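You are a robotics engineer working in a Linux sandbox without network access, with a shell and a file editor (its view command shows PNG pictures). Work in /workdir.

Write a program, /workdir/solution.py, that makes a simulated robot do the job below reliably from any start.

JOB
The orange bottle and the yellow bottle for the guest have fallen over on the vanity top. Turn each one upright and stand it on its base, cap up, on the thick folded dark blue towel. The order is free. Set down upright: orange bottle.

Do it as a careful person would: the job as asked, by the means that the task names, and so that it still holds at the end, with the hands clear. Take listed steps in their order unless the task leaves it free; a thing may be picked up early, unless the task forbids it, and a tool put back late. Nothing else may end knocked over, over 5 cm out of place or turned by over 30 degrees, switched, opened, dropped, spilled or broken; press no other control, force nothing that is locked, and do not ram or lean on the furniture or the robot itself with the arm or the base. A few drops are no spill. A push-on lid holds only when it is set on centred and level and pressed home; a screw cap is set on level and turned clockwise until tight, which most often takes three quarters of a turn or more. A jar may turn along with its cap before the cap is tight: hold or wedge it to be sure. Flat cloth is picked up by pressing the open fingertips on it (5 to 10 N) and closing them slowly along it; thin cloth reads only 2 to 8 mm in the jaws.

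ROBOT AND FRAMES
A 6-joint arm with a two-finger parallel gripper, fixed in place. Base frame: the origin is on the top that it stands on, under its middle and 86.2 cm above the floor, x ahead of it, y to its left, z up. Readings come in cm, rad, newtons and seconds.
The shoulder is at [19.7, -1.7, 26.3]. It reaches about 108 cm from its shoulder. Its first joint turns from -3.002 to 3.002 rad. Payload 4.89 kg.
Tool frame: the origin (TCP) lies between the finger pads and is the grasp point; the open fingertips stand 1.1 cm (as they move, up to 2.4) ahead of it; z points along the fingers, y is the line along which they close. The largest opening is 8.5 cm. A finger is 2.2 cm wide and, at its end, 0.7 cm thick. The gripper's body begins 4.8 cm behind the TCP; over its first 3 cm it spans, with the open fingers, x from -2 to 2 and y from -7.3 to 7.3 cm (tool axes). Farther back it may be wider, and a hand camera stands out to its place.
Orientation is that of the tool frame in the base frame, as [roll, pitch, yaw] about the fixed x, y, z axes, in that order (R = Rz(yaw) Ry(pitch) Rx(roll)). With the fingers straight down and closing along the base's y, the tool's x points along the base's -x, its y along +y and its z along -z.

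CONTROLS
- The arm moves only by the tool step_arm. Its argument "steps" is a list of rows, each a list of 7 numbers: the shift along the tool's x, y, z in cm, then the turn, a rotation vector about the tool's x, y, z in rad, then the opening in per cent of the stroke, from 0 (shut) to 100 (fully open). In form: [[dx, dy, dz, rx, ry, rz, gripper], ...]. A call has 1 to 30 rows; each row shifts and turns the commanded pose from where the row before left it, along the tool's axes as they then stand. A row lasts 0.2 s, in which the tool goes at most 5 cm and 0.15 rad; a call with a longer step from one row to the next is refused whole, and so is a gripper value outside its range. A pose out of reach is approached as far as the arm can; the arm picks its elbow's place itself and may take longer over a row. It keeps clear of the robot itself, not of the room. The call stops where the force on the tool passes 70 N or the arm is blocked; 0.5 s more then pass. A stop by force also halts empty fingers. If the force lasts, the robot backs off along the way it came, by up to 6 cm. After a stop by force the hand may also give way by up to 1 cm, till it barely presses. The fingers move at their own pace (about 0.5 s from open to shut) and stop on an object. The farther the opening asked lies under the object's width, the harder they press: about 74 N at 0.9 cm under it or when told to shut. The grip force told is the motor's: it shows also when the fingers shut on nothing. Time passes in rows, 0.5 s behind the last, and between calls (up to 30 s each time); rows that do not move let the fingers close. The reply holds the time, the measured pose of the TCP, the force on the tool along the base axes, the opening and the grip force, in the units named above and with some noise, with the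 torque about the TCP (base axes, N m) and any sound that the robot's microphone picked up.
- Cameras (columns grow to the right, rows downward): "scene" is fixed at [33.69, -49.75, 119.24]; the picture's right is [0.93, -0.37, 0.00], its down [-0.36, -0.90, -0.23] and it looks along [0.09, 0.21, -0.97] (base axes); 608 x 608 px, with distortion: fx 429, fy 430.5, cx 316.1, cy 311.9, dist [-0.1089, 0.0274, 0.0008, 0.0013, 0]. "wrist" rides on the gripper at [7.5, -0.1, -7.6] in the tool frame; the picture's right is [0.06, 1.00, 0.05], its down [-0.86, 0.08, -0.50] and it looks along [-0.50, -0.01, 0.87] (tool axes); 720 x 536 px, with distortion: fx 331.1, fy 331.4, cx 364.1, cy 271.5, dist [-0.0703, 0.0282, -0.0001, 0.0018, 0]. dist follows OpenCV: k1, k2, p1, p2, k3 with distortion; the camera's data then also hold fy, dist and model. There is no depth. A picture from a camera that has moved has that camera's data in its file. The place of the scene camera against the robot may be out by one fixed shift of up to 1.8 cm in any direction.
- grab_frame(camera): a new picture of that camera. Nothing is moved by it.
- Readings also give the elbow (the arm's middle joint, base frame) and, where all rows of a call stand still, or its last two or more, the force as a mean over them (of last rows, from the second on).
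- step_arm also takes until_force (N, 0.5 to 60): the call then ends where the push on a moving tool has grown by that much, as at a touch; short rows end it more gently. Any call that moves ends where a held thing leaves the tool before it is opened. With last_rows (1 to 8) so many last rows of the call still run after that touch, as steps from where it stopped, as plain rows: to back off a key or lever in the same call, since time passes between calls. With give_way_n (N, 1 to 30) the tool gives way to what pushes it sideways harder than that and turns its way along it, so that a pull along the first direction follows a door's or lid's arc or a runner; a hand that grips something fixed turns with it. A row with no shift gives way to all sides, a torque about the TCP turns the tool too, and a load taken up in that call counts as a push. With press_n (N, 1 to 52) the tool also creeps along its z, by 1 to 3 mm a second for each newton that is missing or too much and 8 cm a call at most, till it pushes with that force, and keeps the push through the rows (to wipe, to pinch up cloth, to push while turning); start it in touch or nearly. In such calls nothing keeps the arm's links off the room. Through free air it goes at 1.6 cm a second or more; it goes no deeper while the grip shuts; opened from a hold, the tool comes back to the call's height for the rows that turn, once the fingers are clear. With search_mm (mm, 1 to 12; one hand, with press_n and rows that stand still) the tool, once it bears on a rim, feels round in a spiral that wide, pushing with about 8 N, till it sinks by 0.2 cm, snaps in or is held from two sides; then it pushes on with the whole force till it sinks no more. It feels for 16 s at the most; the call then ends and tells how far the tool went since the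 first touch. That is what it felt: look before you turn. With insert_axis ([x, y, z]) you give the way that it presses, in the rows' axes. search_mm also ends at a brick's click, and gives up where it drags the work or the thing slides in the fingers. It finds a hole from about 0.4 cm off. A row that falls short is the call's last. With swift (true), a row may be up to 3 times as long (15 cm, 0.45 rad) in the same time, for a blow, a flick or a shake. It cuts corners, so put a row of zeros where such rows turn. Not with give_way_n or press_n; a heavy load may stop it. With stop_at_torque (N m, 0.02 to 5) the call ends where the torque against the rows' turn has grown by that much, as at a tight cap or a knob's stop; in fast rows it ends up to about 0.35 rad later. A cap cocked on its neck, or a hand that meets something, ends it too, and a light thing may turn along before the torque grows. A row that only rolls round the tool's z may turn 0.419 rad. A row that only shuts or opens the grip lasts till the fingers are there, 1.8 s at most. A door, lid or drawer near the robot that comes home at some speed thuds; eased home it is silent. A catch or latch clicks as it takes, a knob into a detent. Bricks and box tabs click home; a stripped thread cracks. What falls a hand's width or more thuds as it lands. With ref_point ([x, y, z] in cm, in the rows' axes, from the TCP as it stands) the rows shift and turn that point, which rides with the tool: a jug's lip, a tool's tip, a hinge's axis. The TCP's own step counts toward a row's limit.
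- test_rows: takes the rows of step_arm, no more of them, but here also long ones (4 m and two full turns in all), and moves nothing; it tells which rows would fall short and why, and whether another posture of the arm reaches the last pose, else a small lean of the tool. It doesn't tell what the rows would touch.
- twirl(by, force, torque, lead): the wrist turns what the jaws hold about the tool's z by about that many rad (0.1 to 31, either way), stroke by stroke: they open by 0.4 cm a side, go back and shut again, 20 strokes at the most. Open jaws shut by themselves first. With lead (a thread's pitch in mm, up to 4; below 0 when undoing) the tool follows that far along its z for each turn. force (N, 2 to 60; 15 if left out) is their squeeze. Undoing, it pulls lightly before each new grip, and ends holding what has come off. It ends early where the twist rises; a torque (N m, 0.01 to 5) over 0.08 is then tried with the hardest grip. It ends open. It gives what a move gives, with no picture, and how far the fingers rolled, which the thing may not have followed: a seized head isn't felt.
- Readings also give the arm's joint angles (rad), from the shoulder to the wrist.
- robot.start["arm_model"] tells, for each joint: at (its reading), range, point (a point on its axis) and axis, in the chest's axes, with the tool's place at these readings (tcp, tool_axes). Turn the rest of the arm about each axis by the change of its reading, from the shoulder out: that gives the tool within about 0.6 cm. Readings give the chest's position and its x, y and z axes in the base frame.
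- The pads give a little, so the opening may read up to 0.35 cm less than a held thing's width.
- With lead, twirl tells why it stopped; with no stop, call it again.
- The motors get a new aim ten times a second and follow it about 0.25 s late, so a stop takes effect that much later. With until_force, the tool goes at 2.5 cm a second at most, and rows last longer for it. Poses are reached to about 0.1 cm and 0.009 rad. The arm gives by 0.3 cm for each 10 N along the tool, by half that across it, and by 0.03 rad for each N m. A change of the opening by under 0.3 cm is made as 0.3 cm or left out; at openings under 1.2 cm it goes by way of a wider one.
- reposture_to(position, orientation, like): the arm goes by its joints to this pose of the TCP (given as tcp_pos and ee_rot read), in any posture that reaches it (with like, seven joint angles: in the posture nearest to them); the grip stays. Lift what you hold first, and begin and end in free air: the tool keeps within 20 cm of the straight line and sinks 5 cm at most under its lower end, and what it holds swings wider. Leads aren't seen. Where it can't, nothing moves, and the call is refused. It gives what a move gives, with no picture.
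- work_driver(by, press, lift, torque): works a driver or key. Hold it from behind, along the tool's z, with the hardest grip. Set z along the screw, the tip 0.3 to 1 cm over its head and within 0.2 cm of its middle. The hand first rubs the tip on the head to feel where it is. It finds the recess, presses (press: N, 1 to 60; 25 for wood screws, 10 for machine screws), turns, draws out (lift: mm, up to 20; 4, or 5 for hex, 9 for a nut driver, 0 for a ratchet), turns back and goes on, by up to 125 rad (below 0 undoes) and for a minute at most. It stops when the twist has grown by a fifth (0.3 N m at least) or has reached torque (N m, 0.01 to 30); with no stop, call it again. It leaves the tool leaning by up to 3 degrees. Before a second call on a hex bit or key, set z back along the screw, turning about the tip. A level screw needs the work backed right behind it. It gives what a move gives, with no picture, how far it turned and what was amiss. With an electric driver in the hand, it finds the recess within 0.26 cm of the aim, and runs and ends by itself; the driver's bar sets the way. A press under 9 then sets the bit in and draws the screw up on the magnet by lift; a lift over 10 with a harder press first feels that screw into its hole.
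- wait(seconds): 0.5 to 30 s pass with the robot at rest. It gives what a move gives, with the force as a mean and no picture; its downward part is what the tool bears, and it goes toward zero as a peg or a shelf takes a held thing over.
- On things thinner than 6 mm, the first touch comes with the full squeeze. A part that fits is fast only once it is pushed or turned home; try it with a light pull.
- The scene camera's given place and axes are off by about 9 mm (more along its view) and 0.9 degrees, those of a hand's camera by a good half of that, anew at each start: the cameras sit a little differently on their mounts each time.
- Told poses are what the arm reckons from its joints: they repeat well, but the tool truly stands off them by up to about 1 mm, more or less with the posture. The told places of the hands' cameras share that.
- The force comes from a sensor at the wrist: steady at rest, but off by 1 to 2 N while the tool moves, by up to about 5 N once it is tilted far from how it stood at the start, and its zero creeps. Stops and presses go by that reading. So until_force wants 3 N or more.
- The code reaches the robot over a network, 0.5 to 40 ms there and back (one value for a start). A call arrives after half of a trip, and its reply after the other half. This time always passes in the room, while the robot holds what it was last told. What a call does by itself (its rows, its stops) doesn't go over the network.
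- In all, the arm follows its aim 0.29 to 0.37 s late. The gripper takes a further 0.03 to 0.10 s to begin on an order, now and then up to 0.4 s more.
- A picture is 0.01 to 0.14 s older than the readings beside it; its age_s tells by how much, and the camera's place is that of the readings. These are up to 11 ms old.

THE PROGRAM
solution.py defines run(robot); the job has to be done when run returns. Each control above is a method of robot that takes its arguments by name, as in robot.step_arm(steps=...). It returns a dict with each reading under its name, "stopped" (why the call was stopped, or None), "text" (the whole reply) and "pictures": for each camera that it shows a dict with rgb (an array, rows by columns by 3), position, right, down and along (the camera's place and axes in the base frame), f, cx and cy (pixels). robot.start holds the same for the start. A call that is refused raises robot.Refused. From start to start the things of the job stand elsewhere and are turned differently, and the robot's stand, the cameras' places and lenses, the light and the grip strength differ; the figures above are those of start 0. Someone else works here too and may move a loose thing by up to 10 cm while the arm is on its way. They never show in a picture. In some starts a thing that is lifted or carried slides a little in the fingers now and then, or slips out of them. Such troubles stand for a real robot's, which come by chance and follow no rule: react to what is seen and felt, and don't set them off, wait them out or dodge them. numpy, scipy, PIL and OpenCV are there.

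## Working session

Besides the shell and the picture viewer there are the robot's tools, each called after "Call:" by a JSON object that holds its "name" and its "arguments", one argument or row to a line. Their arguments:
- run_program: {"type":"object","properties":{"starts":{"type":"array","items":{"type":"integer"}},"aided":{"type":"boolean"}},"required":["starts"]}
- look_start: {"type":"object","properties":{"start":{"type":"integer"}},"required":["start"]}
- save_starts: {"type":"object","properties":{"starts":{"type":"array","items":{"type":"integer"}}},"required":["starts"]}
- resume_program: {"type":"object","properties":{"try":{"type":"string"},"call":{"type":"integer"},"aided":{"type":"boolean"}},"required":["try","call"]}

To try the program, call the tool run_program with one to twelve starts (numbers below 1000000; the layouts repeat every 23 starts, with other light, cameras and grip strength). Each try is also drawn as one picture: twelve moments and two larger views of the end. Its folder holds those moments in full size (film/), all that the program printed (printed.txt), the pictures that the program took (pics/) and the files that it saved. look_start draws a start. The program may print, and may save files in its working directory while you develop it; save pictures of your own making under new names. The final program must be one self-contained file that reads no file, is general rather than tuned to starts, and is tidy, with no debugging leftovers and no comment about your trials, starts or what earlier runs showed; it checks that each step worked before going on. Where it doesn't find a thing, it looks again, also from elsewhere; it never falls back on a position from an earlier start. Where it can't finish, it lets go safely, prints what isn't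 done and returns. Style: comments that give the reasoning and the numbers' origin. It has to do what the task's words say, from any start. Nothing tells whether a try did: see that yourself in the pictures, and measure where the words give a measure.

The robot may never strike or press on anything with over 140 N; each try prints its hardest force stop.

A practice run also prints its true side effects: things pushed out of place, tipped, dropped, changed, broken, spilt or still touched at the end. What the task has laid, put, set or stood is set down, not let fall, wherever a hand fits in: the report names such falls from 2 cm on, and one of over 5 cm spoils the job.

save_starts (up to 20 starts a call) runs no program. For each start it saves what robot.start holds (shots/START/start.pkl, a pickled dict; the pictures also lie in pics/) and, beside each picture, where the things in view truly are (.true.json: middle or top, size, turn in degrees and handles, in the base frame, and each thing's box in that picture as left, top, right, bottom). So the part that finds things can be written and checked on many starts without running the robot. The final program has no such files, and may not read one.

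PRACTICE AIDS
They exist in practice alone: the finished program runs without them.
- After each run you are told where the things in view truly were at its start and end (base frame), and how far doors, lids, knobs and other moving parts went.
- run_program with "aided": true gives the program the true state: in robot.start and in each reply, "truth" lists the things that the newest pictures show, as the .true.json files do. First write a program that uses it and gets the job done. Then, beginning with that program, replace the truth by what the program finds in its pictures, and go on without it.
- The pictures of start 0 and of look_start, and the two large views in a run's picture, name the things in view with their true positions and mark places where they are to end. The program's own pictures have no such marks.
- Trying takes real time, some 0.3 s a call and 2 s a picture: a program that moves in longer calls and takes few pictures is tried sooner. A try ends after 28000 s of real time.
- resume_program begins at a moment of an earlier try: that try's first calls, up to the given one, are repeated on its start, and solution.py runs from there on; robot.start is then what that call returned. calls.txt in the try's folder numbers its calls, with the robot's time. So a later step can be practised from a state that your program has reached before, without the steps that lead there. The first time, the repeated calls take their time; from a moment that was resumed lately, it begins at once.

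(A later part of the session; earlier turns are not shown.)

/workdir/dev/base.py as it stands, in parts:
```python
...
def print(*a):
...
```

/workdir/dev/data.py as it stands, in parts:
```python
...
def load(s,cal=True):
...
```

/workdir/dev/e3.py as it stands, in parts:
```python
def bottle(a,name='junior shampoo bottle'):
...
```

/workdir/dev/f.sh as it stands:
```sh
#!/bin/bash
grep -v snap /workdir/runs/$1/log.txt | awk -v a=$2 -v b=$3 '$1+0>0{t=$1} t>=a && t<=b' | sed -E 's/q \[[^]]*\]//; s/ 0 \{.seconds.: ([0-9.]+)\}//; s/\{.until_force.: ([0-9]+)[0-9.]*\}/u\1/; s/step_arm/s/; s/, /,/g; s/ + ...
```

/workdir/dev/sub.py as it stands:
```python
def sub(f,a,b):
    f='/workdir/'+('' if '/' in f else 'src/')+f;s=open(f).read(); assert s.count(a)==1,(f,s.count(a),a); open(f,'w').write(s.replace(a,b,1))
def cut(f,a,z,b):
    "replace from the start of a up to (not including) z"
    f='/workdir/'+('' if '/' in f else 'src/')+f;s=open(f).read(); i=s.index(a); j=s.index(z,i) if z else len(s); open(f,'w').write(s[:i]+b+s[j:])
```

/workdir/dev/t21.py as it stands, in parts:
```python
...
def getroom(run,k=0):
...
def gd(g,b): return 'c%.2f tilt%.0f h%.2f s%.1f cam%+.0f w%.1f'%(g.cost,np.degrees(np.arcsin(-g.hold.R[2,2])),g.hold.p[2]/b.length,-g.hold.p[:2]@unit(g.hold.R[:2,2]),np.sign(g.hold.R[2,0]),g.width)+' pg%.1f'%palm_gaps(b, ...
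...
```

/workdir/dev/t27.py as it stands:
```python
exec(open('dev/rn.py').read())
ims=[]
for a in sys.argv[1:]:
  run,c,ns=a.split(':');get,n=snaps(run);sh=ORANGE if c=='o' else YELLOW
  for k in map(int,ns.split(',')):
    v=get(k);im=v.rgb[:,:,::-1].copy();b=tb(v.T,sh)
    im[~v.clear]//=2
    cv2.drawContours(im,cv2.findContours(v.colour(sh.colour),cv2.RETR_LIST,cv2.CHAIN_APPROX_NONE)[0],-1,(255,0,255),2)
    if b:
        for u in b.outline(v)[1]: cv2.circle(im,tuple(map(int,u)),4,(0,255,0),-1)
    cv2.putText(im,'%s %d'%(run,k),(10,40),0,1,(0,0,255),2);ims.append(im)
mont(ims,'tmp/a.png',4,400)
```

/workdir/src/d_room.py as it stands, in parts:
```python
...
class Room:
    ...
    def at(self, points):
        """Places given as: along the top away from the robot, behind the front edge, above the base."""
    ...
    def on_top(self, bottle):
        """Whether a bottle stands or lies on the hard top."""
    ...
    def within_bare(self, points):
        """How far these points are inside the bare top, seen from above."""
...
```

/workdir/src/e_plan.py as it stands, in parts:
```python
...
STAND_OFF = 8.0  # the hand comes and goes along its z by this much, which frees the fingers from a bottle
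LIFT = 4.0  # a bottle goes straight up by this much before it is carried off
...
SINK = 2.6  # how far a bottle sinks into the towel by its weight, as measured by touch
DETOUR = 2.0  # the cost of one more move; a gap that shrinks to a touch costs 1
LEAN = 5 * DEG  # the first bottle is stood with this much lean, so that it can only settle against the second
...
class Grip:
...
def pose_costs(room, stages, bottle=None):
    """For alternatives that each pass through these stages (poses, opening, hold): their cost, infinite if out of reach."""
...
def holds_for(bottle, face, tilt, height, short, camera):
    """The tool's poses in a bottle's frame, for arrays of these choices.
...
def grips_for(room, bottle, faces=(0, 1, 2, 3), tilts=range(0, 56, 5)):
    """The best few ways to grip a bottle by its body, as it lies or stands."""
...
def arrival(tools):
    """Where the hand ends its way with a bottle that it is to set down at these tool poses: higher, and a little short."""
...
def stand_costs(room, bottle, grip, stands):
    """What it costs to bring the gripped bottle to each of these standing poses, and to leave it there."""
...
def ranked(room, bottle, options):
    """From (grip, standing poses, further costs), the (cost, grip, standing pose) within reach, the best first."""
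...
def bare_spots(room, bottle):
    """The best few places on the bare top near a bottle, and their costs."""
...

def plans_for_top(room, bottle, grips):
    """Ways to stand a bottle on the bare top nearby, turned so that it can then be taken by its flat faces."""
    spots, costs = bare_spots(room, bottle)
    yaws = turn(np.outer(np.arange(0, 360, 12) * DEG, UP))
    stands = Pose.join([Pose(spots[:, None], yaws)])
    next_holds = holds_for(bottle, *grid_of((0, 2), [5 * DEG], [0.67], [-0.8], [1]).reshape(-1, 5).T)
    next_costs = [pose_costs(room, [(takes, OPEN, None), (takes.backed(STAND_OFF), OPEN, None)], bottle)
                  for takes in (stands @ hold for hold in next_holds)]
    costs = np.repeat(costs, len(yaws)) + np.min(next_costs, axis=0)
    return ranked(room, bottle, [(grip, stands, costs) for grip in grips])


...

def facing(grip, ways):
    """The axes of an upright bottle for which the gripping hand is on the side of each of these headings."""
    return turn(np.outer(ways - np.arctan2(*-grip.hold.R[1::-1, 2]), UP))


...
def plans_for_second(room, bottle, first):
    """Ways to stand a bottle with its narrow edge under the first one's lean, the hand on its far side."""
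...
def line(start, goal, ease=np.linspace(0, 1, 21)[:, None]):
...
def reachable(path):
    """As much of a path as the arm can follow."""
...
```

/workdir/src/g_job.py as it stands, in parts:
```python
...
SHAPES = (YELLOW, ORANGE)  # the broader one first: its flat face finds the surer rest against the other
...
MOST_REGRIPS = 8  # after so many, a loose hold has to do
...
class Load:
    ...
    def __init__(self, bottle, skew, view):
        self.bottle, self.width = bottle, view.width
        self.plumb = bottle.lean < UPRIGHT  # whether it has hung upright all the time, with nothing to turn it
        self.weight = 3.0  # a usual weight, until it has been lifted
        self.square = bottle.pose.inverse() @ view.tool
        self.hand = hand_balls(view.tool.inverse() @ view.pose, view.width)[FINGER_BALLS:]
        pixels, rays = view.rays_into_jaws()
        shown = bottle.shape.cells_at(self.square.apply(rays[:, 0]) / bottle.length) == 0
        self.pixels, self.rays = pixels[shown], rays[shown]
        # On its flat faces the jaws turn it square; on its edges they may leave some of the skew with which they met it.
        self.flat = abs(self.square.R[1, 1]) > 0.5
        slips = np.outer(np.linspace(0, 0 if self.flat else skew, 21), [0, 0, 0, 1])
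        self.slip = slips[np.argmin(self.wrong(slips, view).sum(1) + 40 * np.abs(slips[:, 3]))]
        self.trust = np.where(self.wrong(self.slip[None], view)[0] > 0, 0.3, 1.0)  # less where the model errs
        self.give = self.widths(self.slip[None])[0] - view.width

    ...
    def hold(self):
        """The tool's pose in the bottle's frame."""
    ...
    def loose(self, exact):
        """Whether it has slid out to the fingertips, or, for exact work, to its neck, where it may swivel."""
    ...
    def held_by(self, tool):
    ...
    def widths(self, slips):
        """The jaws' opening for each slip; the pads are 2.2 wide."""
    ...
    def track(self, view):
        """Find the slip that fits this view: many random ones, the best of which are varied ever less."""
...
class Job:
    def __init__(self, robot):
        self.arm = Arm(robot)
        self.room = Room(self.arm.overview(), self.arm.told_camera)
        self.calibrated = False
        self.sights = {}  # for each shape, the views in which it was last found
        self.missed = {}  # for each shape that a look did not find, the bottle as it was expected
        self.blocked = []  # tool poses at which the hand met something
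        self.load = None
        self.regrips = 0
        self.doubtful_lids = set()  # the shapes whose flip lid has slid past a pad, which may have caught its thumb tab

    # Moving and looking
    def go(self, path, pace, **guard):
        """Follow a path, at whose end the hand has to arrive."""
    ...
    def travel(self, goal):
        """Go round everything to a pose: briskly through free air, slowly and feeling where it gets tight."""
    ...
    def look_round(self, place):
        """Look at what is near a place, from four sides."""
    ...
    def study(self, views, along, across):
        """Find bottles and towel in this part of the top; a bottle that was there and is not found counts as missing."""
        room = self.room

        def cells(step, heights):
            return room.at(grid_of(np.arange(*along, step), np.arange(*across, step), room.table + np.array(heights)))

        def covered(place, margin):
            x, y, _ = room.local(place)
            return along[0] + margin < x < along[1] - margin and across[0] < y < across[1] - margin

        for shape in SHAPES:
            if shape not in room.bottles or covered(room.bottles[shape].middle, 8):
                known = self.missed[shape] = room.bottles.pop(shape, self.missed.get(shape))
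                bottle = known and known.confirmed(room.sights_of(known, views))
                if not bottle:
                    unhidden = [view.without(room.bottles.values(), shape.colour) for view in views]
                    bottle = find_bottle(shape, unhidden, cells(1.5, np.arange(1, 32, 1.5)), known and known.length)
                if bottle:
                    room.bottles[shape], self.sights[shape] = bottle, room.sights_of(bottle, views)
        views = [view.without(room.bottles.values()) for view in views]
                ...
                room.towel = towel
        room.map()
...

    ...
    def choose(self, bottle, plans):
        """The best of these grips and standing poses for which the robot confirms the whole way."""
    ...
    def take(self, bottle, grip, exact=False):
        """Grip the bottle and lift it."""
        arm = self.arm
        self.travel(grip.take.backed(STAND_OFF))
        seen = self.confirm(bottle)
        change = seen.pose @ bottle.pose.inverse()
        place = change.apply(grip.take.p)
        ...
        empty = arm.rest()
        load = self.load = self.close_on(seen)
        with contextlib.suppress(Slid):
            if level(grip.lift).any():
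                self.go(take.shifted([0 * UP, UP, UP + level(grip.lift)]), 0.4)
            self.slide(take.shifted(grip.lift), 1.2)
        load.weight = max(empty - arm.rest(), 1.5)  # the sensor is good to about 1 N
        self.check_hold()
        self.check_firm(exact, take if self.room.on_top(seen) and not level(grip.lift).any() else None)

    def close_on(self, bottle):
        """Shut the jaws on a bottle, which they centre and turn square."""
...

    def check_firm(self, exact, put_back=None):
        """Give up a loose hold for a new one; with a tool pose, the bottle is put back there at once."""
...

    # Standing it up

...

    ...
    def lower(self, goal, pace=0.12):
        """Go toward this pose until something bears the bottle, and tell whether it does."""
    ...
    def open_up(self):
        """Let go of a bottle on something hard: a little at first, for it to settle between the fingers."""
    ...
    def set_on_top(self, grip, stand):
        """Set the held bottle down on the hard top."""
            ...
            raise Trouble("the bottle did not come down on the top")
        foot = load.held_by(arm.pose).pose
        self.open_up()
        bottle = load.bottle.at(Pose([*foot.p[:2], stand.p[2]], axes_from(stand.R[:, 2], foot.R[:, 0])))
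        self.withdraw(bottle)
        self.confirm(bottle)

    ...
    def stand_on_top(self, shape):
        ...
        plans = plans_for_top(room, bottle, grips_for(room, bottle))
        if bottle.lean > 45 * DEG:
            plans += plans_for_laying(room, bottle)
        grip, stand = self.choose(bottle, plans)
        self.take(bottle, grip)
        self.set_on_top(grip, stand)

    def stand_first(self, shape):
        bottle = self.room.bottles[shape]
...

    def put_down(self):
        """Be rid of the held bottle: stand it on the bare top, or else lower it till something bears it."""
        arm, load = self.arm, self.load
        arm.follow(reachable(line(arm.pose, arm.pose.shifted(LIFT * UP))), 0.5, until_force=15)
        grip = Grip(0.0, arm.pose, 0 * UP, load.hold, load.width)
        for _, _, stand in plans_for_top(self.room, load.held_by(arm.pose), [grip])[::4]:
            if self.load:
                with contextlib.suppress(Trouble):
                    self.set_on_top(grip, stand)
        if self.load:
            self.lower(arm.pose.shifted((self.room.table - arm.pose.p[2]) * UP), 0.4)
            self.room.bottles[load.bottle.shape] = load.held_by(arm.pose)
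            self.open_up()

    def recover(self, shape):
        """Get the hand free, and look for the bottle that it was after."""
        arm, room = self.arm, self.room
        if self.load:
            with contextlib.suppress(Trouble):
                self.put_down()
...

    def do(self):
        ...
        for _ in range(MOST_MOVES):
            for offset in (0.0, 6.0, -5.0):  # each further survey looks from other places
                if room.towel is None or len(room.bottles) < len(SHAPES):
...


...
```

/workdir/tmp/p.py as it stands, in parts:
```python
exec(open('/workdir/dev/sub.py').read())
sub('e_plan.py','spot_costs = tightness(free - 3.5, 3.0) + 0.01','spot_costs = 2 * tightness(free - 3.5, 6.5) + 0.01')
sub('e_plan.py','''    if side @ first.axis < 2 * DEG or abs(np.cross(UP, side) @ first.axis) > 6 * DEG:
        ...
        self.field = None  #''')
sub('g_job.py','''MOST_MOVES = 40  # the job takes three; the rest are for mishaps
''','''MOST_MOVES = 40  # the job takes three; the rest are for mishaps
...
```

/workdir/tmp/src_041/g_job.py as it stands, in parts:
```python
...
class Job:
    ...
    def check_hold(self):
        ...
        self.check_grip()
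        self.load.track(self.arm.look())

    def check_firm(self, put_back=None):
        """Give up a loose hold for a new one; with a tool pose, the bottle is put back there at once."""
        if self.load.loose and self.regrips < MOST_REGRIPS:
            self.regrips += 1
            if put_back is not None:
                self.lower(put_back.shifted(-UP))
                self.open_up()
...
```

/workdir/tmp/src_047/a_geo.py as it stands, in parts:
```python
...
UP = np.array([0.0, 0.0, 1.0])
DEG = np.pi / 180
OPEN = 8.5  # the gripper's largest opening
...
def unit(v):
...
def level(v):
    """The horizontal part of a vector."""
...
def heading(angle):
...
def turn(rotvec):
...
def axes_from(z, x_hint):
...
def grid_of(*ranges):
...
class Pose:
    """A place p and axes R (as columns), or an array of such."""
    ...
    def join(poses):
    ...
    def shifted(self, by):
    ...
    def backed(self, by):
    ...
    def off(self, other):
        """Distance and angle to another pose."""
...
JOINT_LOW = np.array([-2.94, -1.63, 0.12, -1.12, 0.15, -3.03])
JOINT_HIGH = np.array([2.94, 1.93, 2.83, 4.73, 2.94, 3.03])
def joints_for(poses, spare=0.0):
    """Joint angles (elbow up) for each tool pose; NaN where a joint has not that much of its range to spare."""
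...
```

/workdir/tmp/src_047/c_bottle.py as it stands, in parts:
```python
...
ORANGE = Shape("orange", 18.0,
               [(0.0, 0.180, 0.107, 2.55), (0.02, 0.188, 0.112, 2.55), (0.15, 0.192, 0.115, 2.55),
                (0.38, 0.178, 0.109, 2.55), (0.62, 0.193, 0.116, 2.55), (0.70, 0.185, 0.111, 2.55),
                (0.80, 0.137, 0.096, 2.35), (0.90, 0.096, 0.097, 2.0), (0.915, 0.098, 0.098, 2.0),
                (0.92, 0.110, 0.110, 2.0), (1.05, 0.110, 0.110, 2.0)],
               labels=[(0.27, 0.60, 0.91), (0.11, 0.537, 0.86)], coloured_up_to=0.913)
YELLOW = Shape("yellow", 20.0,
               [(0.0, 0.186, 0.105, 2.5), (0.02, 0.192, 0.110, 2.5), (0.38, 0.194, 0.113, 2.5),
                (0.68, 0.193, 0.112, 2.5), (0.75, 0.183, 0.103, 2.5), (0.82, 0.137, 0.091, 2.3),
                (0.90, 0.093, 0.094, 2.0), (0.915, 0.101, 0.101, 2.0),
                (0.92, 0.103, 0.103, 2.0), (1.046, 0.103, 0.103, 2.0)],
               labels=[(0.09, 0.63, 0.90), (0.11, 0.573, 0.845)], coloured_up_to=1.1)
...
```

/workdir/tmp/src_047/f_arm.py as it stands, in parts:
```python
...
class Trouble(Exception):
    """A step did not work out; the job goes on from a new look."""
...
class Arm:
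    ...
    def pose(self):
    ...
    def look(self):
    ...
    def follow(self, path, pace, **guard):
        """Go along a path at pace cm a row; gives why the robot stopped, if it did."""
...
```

```bash
cd /workdir && python - <<'E'
exec(open('/workdir/dev/sub.py').read())
sub('g_job.py','''        foot = load.held_by(arm.pose).pose
        self.open_up()
''','''        foot = load.held_by(arm.pose).pose
        self.check_lid(arm.pose.p[2] - self.room.table)
        self.open_up()
''')
sub('g_job.py','''        load = self.load
        load.track(self.arm.look())
        if load.hold.p[2] > load.bottle.length - 1.0:
            self.doubtful_lids.add(load.bottle.shape)
''','''        self.load.track(self.arm.look())
        self.check_lid(self.load.hold.p[2])

    def check_lid(self, height):
        """Note whether the pads, at this height on the held bottle, have reached its lid."""
        if height > self.load.bottle.length - 1.0:
            self.doubtful_lids.add(self.load.bottle.shape)
''')
sub('g_job.py','''        if bottle.lean > 45 * DEG:
            plans += plans_for_laying(room, bottle)
        grip, stand = self.choose(bottle, plans)
        self.take(bottle, grip)
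        self.set_on_top(grip, stand)
''','''        if bottle.lean > 45 * DEG:
            plans += plans_for_laying(room, bottle, DETOUR * (1 + self.layings))
        grip, stand = self.choose(bottle, plans)
        self.take(bottle, grip)
        self.set_on_top(grip, stand)
        self.layings += bottle.at(stand).lean > 45 * DEG
''')
sub('g_job.py','''        self.regrips = 0
''','''        self.regrips = 0
        self.layings = 0
''')
sub('e_plan.py','''DETOUR = 2.0  # the cost of one more move; a gap that shrinks to a touch costs 1''','''DETOUR = 4.5  # the cost of laying a bottle elsewhere before standing it up; a gap that shrinks to a touch costs 1''')
cut('e_plan.py','def plans_for_top(','def facing(','''def taking_costs(room, bottle, poses, *choices):
    """What it will cost to take a bottle from each of these poses, by the best of these choices for holds_for."""
    return np.min([pose_costs(room, [(takes, OPEN, None), (takes.backed(STAND_OFF), OPEN, None)], bottle)
                   for takes in (poses @ hold for hold in holds_for(bottle, *grid_of(*choices).reshape(-1, 5).T))], 0)


def plans_for_top(room, bottle, grips):
    """Ways to stand a bottle on the bare top nearby, turned so that it can then be taken by its flat faces."""
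    spots, costs = bare_spots(room, bottle)
    yaws = turn(np.outer(np.arange(0, 360, 12) * DEG, UP))
    stands = Pose.join([Pose(spots[:, None], yaws)])
    costs = np.repeat(costs, len(yaws)) + taking_costs(room, bottle, stands, (0, 2), [5 * DEG], [0.67], [-0.8], [1])
    return ranked(room, bottle, [(grip, stands, costs) for grip in grips])


def plans_for_laying(room, bottle, detour):
    """Ways to lay a bottle on the bare top, for where no grip with which it could be stood up is within reach."""
    spots, spot_costs = bare_spots(room, bottle)
    yaws = turn(np.outer(np.arange(0, 360, 20) * DEG, UP))
    options = []
    faces = np.add.outer(range(4), np.arange(-20, 21, 10) / 90).ravel()  # the hand may also come a little from the side
    for grip in grips_for(room, bottle, faces, range(-50, 51, 10)):
        face = round(np.arctan2(*-grip.hold.R[1::-1, 2]) / (90 * DEG))  # this one stays on top
        level_axes = axes_from(heading(face * 90 * DEG), UP).T
        middles = spots + bottle.widths(0.6 * bottle.length)[face % 2] / 2 * UP
        rests = Pose.join([Pose(middles[:, None], yaws @ level_axes)]).backed(bottle.length / 2)
        costs = detour + np.repeat(spot_costs, len(yaws))
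        costs += np.minimum(taking_costs(room, bottle, rests, [face], [40 * DEG], [0.45], [0.8], (1, -1)), 3)
        for ends in (rests.p, rests.backed(-bottle.length).p):
            costs += 0.3 * np.maximum(4 - room.within_bare(ends), 0)
        options.append((grip, rests, costs))
    return ranked(room, bottle, options)


''')
E
./build.sh dev; dev/f.sh 051_start2016 1187 1262 130 | grep -v "wait" | head -40 | cut -c1-110; grep heard runs/051_start2016/log.txt | awk '$1>1000' | sed -E 's/F .*\(/(/' | cut -c1-120; awk '$1>1180 && $1<1277 && (/snap/)' runs/051_start2016/log.txt | tr -s ' ' | sed 's/ wrist//; s/snap //' | tr '\n' ';'
```

```text
1187.1 look_round table -0.01 towel (67.1,0.8,5.5)(20.9,15.3) None 
 y(66,3,11) lean 6.4 L 17.2 
 o(37,-6,8) lean 0.1 L 15.6
1187.1 shut_lid DONE
1187.1 test None | every row is in reach
1187.1 choose cost 0.57 tilt30.0 h0.670 s-0.80 cam+1 w 3.61 uv [-1.4 2.05] yaw 135.05
1195.9 #687 s 25 [33.9,-11.35,14.28] F [-2.2,-1.2,-0.5] w 8.48 0.10 
1196.9 confirm o(37,-6,8) lean 0.1 L 15.7
1201.0 #690 s 16 u7 [37.12,-5.3,10.17] F [-2.4,-1.4,-0.7] w 8.48 0.10 
1203.6 #692 s 3 [37.1,-5.31,10.17] F [-2.25,-1.48,-0.45] w 3.64 72.90 
1203.6 close_on tilt30.0 h0.665 s-0.83 cam+1 o(37,-6,8) lean 0.0 L 15.7
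1205.8 #694 s 7 [37.07,-5.34,14.2] F [-2.1,-1.1,-4.2] w 3.64 73.00 
1206.9 check_hold (2s) in_hand slip(0.0,0.0,0.0) tilt30.0 h0.665 s-0.83 cam+1 o(37,-6,12) lean 0.1 L 15.7
1212.2 #697 s 15 [67.01,-4.91,22.5] F [-1.4,-0.3,-1.9] w 3.64 71.00 
1213.2 check_hold (2s) in_hand slip(0.2,0.7,-0.0) tilt30.0 h0.675 s-1.54 cam+1 o(67,-6,20) lean 0.2 L 15.7
1216.6 #700 s 3 u15 [66.78,-2.12,22.56] F [-1.5,-1.0,-2.5] w 3.64 72.40 
1217.6 check_hold (2s) in_hand slip(0.2,0.7,-0.0) tilt30.0 h0.675 s-1.54 cam+1 o(67,-4,20) lean 0.4 L 15.7
1226.9 #704 s 30 u11 [66.8,-0.21,12.42] F [-1.9,-0.4,5.2] w 3.64 71.50 stopped in row 30: the force on the too
1227.9 check_hold (2s) in_hand slip(0.2,0.7,-0.0) tilt30.0 h0.675 s-1.54 cam+1 o(67,-2,10) lean 0.1 L 15.7
1230.6 #707 s 2 [66.7,-0.15,12.7] F [-1.4,-1.0,1.6] w 3.64 72.10 
1233.6 #709 s 3 [66.69,-0.16,12.7] F [-1.48,-0.54,0.45] w 4.04 0.00 
1235.4 #710 s 6 u6 [66.67,0.55,13.43] F [-1.5,-0.6,0.5] w 4.04 0.20 
1237.3 #711 s 6 [66.62,0.4,13.44] F [-1.5,-0.5,0.3] w 4.04 0.10 
1240.5 #713 s 3 [66.61,0.41,13.53] F [-1.44,-0.53,0.45] w 4.44 0.00 
1242.4 #714 s 6 [66.72,0.23,13.51] F [-1.7,-0.4,0.2] w 4.44 0.10 
1245.7 #716 s 3 [66.72,0.23,13.52] F [-1.6,-0.44,0.37] w 4.76 0.10 
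1249.2 #719 s 3 [66.72,0.23,13.51] F [-1.61,-0.42,0.39] w 5.76 0.00 
1253.3 #720 s 17 [66.71,-0.46,13.49] F [-1.5,0.1,0.6] w 5.76 0.00 
1256.9 #723 s 3 [66.74,-0.54,13.46] F [-1.6,0.12,0.61] w 6.64 0.10 
1259.5 #724 s 10 [67.17,-7.38,17.48] F [-1.4,-0.3,0.4] w 6.64 0.10 
1261.0 #725 s 3 [67.17,-7.38,17.48] F [-1.57,-0.36,0.43] w 8.52 0.00 
1161.0     #669 step_arm 30 {'until_force': 45.0} [36.91, -6.2, 18.92] ('heard', 'click')
1183.1 150;1187.1 151;1196.9 152;1203.6 153;1206.9 154;1213.2 155;1217.6 156;1227.9 157;1247.7 158;1255.3 159;1265.7 160;1269.5 161;1272.9 162;1276.4 163;
```

```bash
cd /workdir && python dev/t27.py 051_start2016:y:151,155,156,157,158,159,160,162; dev/f.sh 051_start2016 1276 1277 130 | head -4
```

```text
1276.4 #736 wait [62.49,15.6,34.4] F [0.17,1.25,0.13] w 8.52 0.10 
1276.4 look_round (7s) table -0.01 towel (67.1,0.8,5.5)(20.9,15.3) None 
 y(59,-16,2) lean 89.3 L 17.2 
 o(67,-1,10) lean 0.8 L 15.4
```

View /workdir/tmp/a.png

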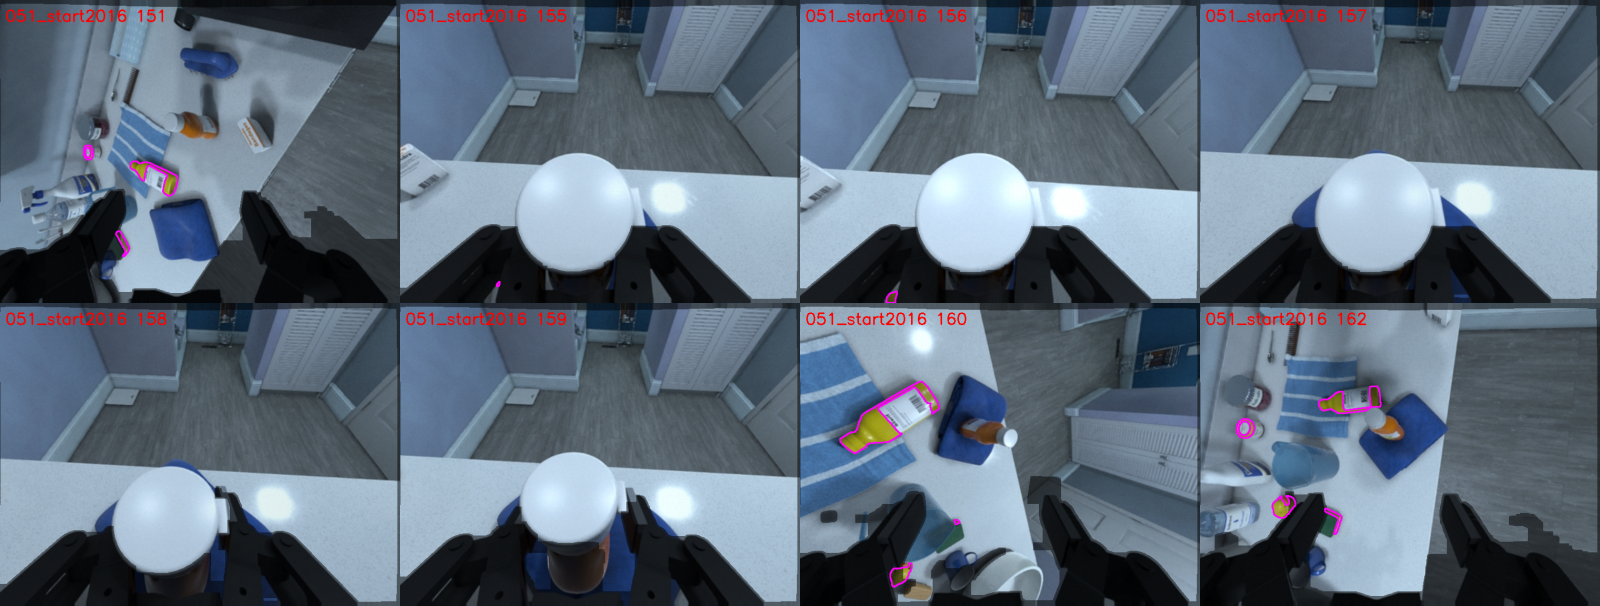

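```bash
cd /workdir && cat > dev/t64.py <<'E'
exec(open('dev/t21.py').read().split("if __name__")[0])
run=sys.argv[1];fs=sorted(glob.glob('runs/%s/room*.pkl'%run))
for k in range(len(fs)):
    d=pickle.load(open(fs[k],'rb'))
    if d['bottles'][1] and d['bottles'][1][0][2]>1.5 and d['bottles'][1][1][2,2]>.9 and d['bottles'][0][1][2,2]>.9: break
r=getroom(run,k);O,Y=r.bottles[ORANGE],r.bottles[YELLOW]
for c,g,st in plans_for_second(r,O,Y)[:3]:
    print('%.2f'%c,gd(g,O),stand_costs(r,O,g,st),joints_for(st@g.hold),joints_for(arrival(st@g.hold)),joints_for((st@g.hold).backed(8)))
    for al,ac in((.7,1.1),(2,0),(0,1.1),(2.7,1.5),(2,-1)):
        h=g.hold.shifted(al*UP+ac*unit(level(g.hold.R[:,2])));G=Grip(0,None,None,h,g.width);r2=copy.copy(r);r2.bottles={}
        print('    ',al,ac,stand_costs(r,O,G,st),stand_costs(r2,O,G,st))
print(JOINT_LOW,JOINT_HIGH)
E
python dev/t64.py 051_start2016; dev/f.sh 051_start2016 913 950 130 | grep -v wait | cut -c1-120
```

```text
1.23 c0.55 tilt30 h0.67 s-0.8 cam+1 w3.5 pg1.1 [0.68] [[-0.54  0.72  1.58  1.52  0.78  0.63]] [[-0.59  0.63  1.45  1.27  0.81  0.58]] [[-0.63  0.72  1.44  1.32  0.84  0.55]]
     0.7 1.1 [2.5] [0.06]
     2 0 [0.76] [0.23]
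     0 1.1 [1.81] [0.06]
     2.7 1.5 [5.23] [0.02]
     2 -1 [0.49] [0.49]
1.51 c0.99 tilt40 h0.67 s-0.4 cam+1 w3.5 pg0.4 [0.52] [[-0.52  0.65  1.64  1.71  0.87  0.78]] [[-0.57  0.56  1.51  1.46  0.9   0.72]] [[-0.59  0.63  1.51  1.51  0.92  0.7 ]]
     0.7 1.1 [0.95] [0.]
     2 0 [0.59] [0.]
     0 1.1 [0.89] [0.01]
     2.7 1.5 [3.47] [0.]
     2 -1 [0.29] [0.]
1.61 c0.55 tilt30 h0.67 s-0.8 cam+1 w3.5 pg1.1 [0.96] [[-0.52  0.77  1.47  1.38  0.86  0.52]] [[-0.56  0.7   1.32  1.14  0.89  0.48]] [[-0.59  0.79  1.29  1.19  0.92  0.46]]
     0.7 1.1 [7.73] [0.1]
     2 0 [1.71] [0.31]
     0 1.1 [7.] [0.1]
     2.7 1.5 [10.58] [0.05]
     2 -1 [0.63] [0.59]
[-2.94 -1.63  0.12 -1.12  0.15 -3.03] [2.94 1.93 2.83 4.73 2.94 3.03]
 913.6 look_round table -0.01 towel (67.1,0.8,5.5)(20.9,15.3) None 
 y(66,3,11) lean 6.4 L 17.2 
 o(40,-2,8) lean 0.3 L 15.3
 913.6 stand_first (14s) DONE
 913.6 test None | every row is in reach
 913.6 choose cost 0.55 tilt30.0 h0.670 s-0.80 cam+1 w 3.55 uv [-1.35 2. ] yaw 135.05
 919.6 #554 s 17 [44.75,-6.36,14.64] F [0.1,1.0,2.2] w 8.52 0.00 
 920.6 confirm o(40,-2,8) lean 0.3 L 15.5
 924.8 #557 s 17 u7 [39.55,-1.44,10.32] F [0.1,0.9,2.1] w 8.52 0.00 
 927.5 #559 s 3 [39.56,-1.45,10.34] F [0.21,0.91,2.7] w 3.64 72.30 
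 927.5 close_on tilt30.0 h0.663 s-0.74 cam+1 o(40,-2,8) lean 0.1 L 15.5
 929.7 #561 s 7 [39.47,-1.45,14.37] F [-0.2,0.9,-1.5] w 3.48 73.00 
 930.7 check_hold (2s) in_hand slip(0.7,1.1,0.0) tilt30.0 h0.708 s-1.80 cam+1 o(41,-3,11) lean 0.7 L 15.5
 930.7 !! stand_second Trouble('as the bottle now sits in the fingers,the arm has no room to set it down')
 934.8 #564 s 9 u15 [39.46,-1.39,18.32] F [-0.2,0.4,-1.5] w 3.48 72.80 
 939.7 #565 s 21 [47.52,-7.55,19.97] F [-2.4,-1.0,-4.2] w 3.48 73.50 
 940.8 check_hold (2s) in_hand slip(0.7,1.1,0.0) tilt30.0 h0.708 s-1.80 cam+1 o(46,-9,17) lean 0.2 L 15.5
 944.4 #568 s 9 u15 [49.68,-5.22,17.93] F [-2.0,-1.4,-1.3] w 0.00 51.90 stopped in row 8: the held thing left the tool; 
 945.4 put_down (2s) DONE
 947.2 #570 s 3 [49.68,-5.21,17.92] F [-2.09,-1.42,-1.16] w 8.52 0.00 
```

```bash
cd /workdir && python - <<'E'
exec(open('/workdir/dev/sub.py').read())
sub('g_job.py','''        load = self.load = self.close_on(seen)
        with contextlib.suppress(Slid):
            if level(grip.lift).any():
                self.go(take.shifted([0 * UP, UP, UP + level(grip.lift)]), 0.4)
''','''        load = self.load = self.close_on(seen)
        load.taken_at = take if self.room.on_top(seen) else None
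        with contextlib.suppress(Slid):
            if level(grip.lift).any():
                self.go(take.shifted([0 * UP, UP, UP + level(grip.lift)]), 0.4)
''')
sub('g_job.py','''        self.check_firm(exact, take if self.room.on_top(seen) and not level(grip.lift).any() else None)
''','''        self.check_firm(exact)
''')
cut('g_job.py','    def check_firm(','    # Standing it up','''    def check_firm(self, exact):
        """Give up a loose hold for a new one."""
        if self.load.loose(exact) and self.regrips < MOST_REGRIPS:
            self.regrips += 1
            raise Trouble("the bottle slid too far in the fingers")

''')
sub('g_job.py','''        self.weight = 3.0  # a usual weight, until it has been lifted
''','''        self.weight = 3.0  # a usual weight, until it has been lifted
        self.taken_at = None  # the tool's pose at which it can be put back on the top
''')
cut('g_job.py','    def put_down(self):','    def recover(','''    def put_down(self):
        """Be rid of the held bottle: put it back, stand it on the bare top, or lower it till something bears it."""
        arm, load = self.arm, self.load
        if load.taken_at is None or arm.pose.off(load.taken_at.shifted(LIFT / 2 * UP))[0] > LIFT / 2 + 0.5:
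            arm.follow(reachable(line(arm.pose, arm.pose.shifted(LIFT * UP))), 0.5, until_force=15)
            grip = Grip(0.0, arm.pose, 0 * UP, load.hold, load.width)
            for _, _, stand in plans_for_top(self.room, load.held_by(arm.pose), [grip])[::4]:
                if self.load:
                    with contextlib.suppress(Trouble):
                        self.set_on_top(grip, stand)
            lowest = arm.pose.shifted((self.room.table - arm.pose.p[2]) * UP)
        else:
            lowest = load.taken_at.shifted(-UP)
        if self.load:
            self.lower(lowest, 0.2)
            self.room.bottles[load.bottle.shape] = load.held_by(arm.pose)
            self.open_up()

''')
sub('g_job.py','''        self.blocked = []  # tool''','''        self.checked = set()  # the shapes that have been looked for since the hand last went for a bottle
        self.blocked = []  # tool''')
sub('g_job.py','''                known = self.missed[shape] = room''','''                self.checked.add(shape)
                known = self.missed[shape] = room''')
sub('g_job.py','''        arm = self.arm
        self.travel(grip.take.backed(STAND_OFF))
''','''        arm = self.arm
        self.checked.clear()
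        self.travel(grip.take.backed(STAND_OFF))
''')
sub('g_job.py','''            for offset in (0.0, 6.0, -5.0):''','''            for shape in SHAPES:
                if self.stands(shape) and shape not in self.checked:  # it may have toppled meanwhile
                    self.look_round(room.bottles[shape].middle)
            for offset in (0.0, 6.0, -5.0):''')
E
./build.sh dev; cp -r src tmp/src_055
```

```text
(no output)
```

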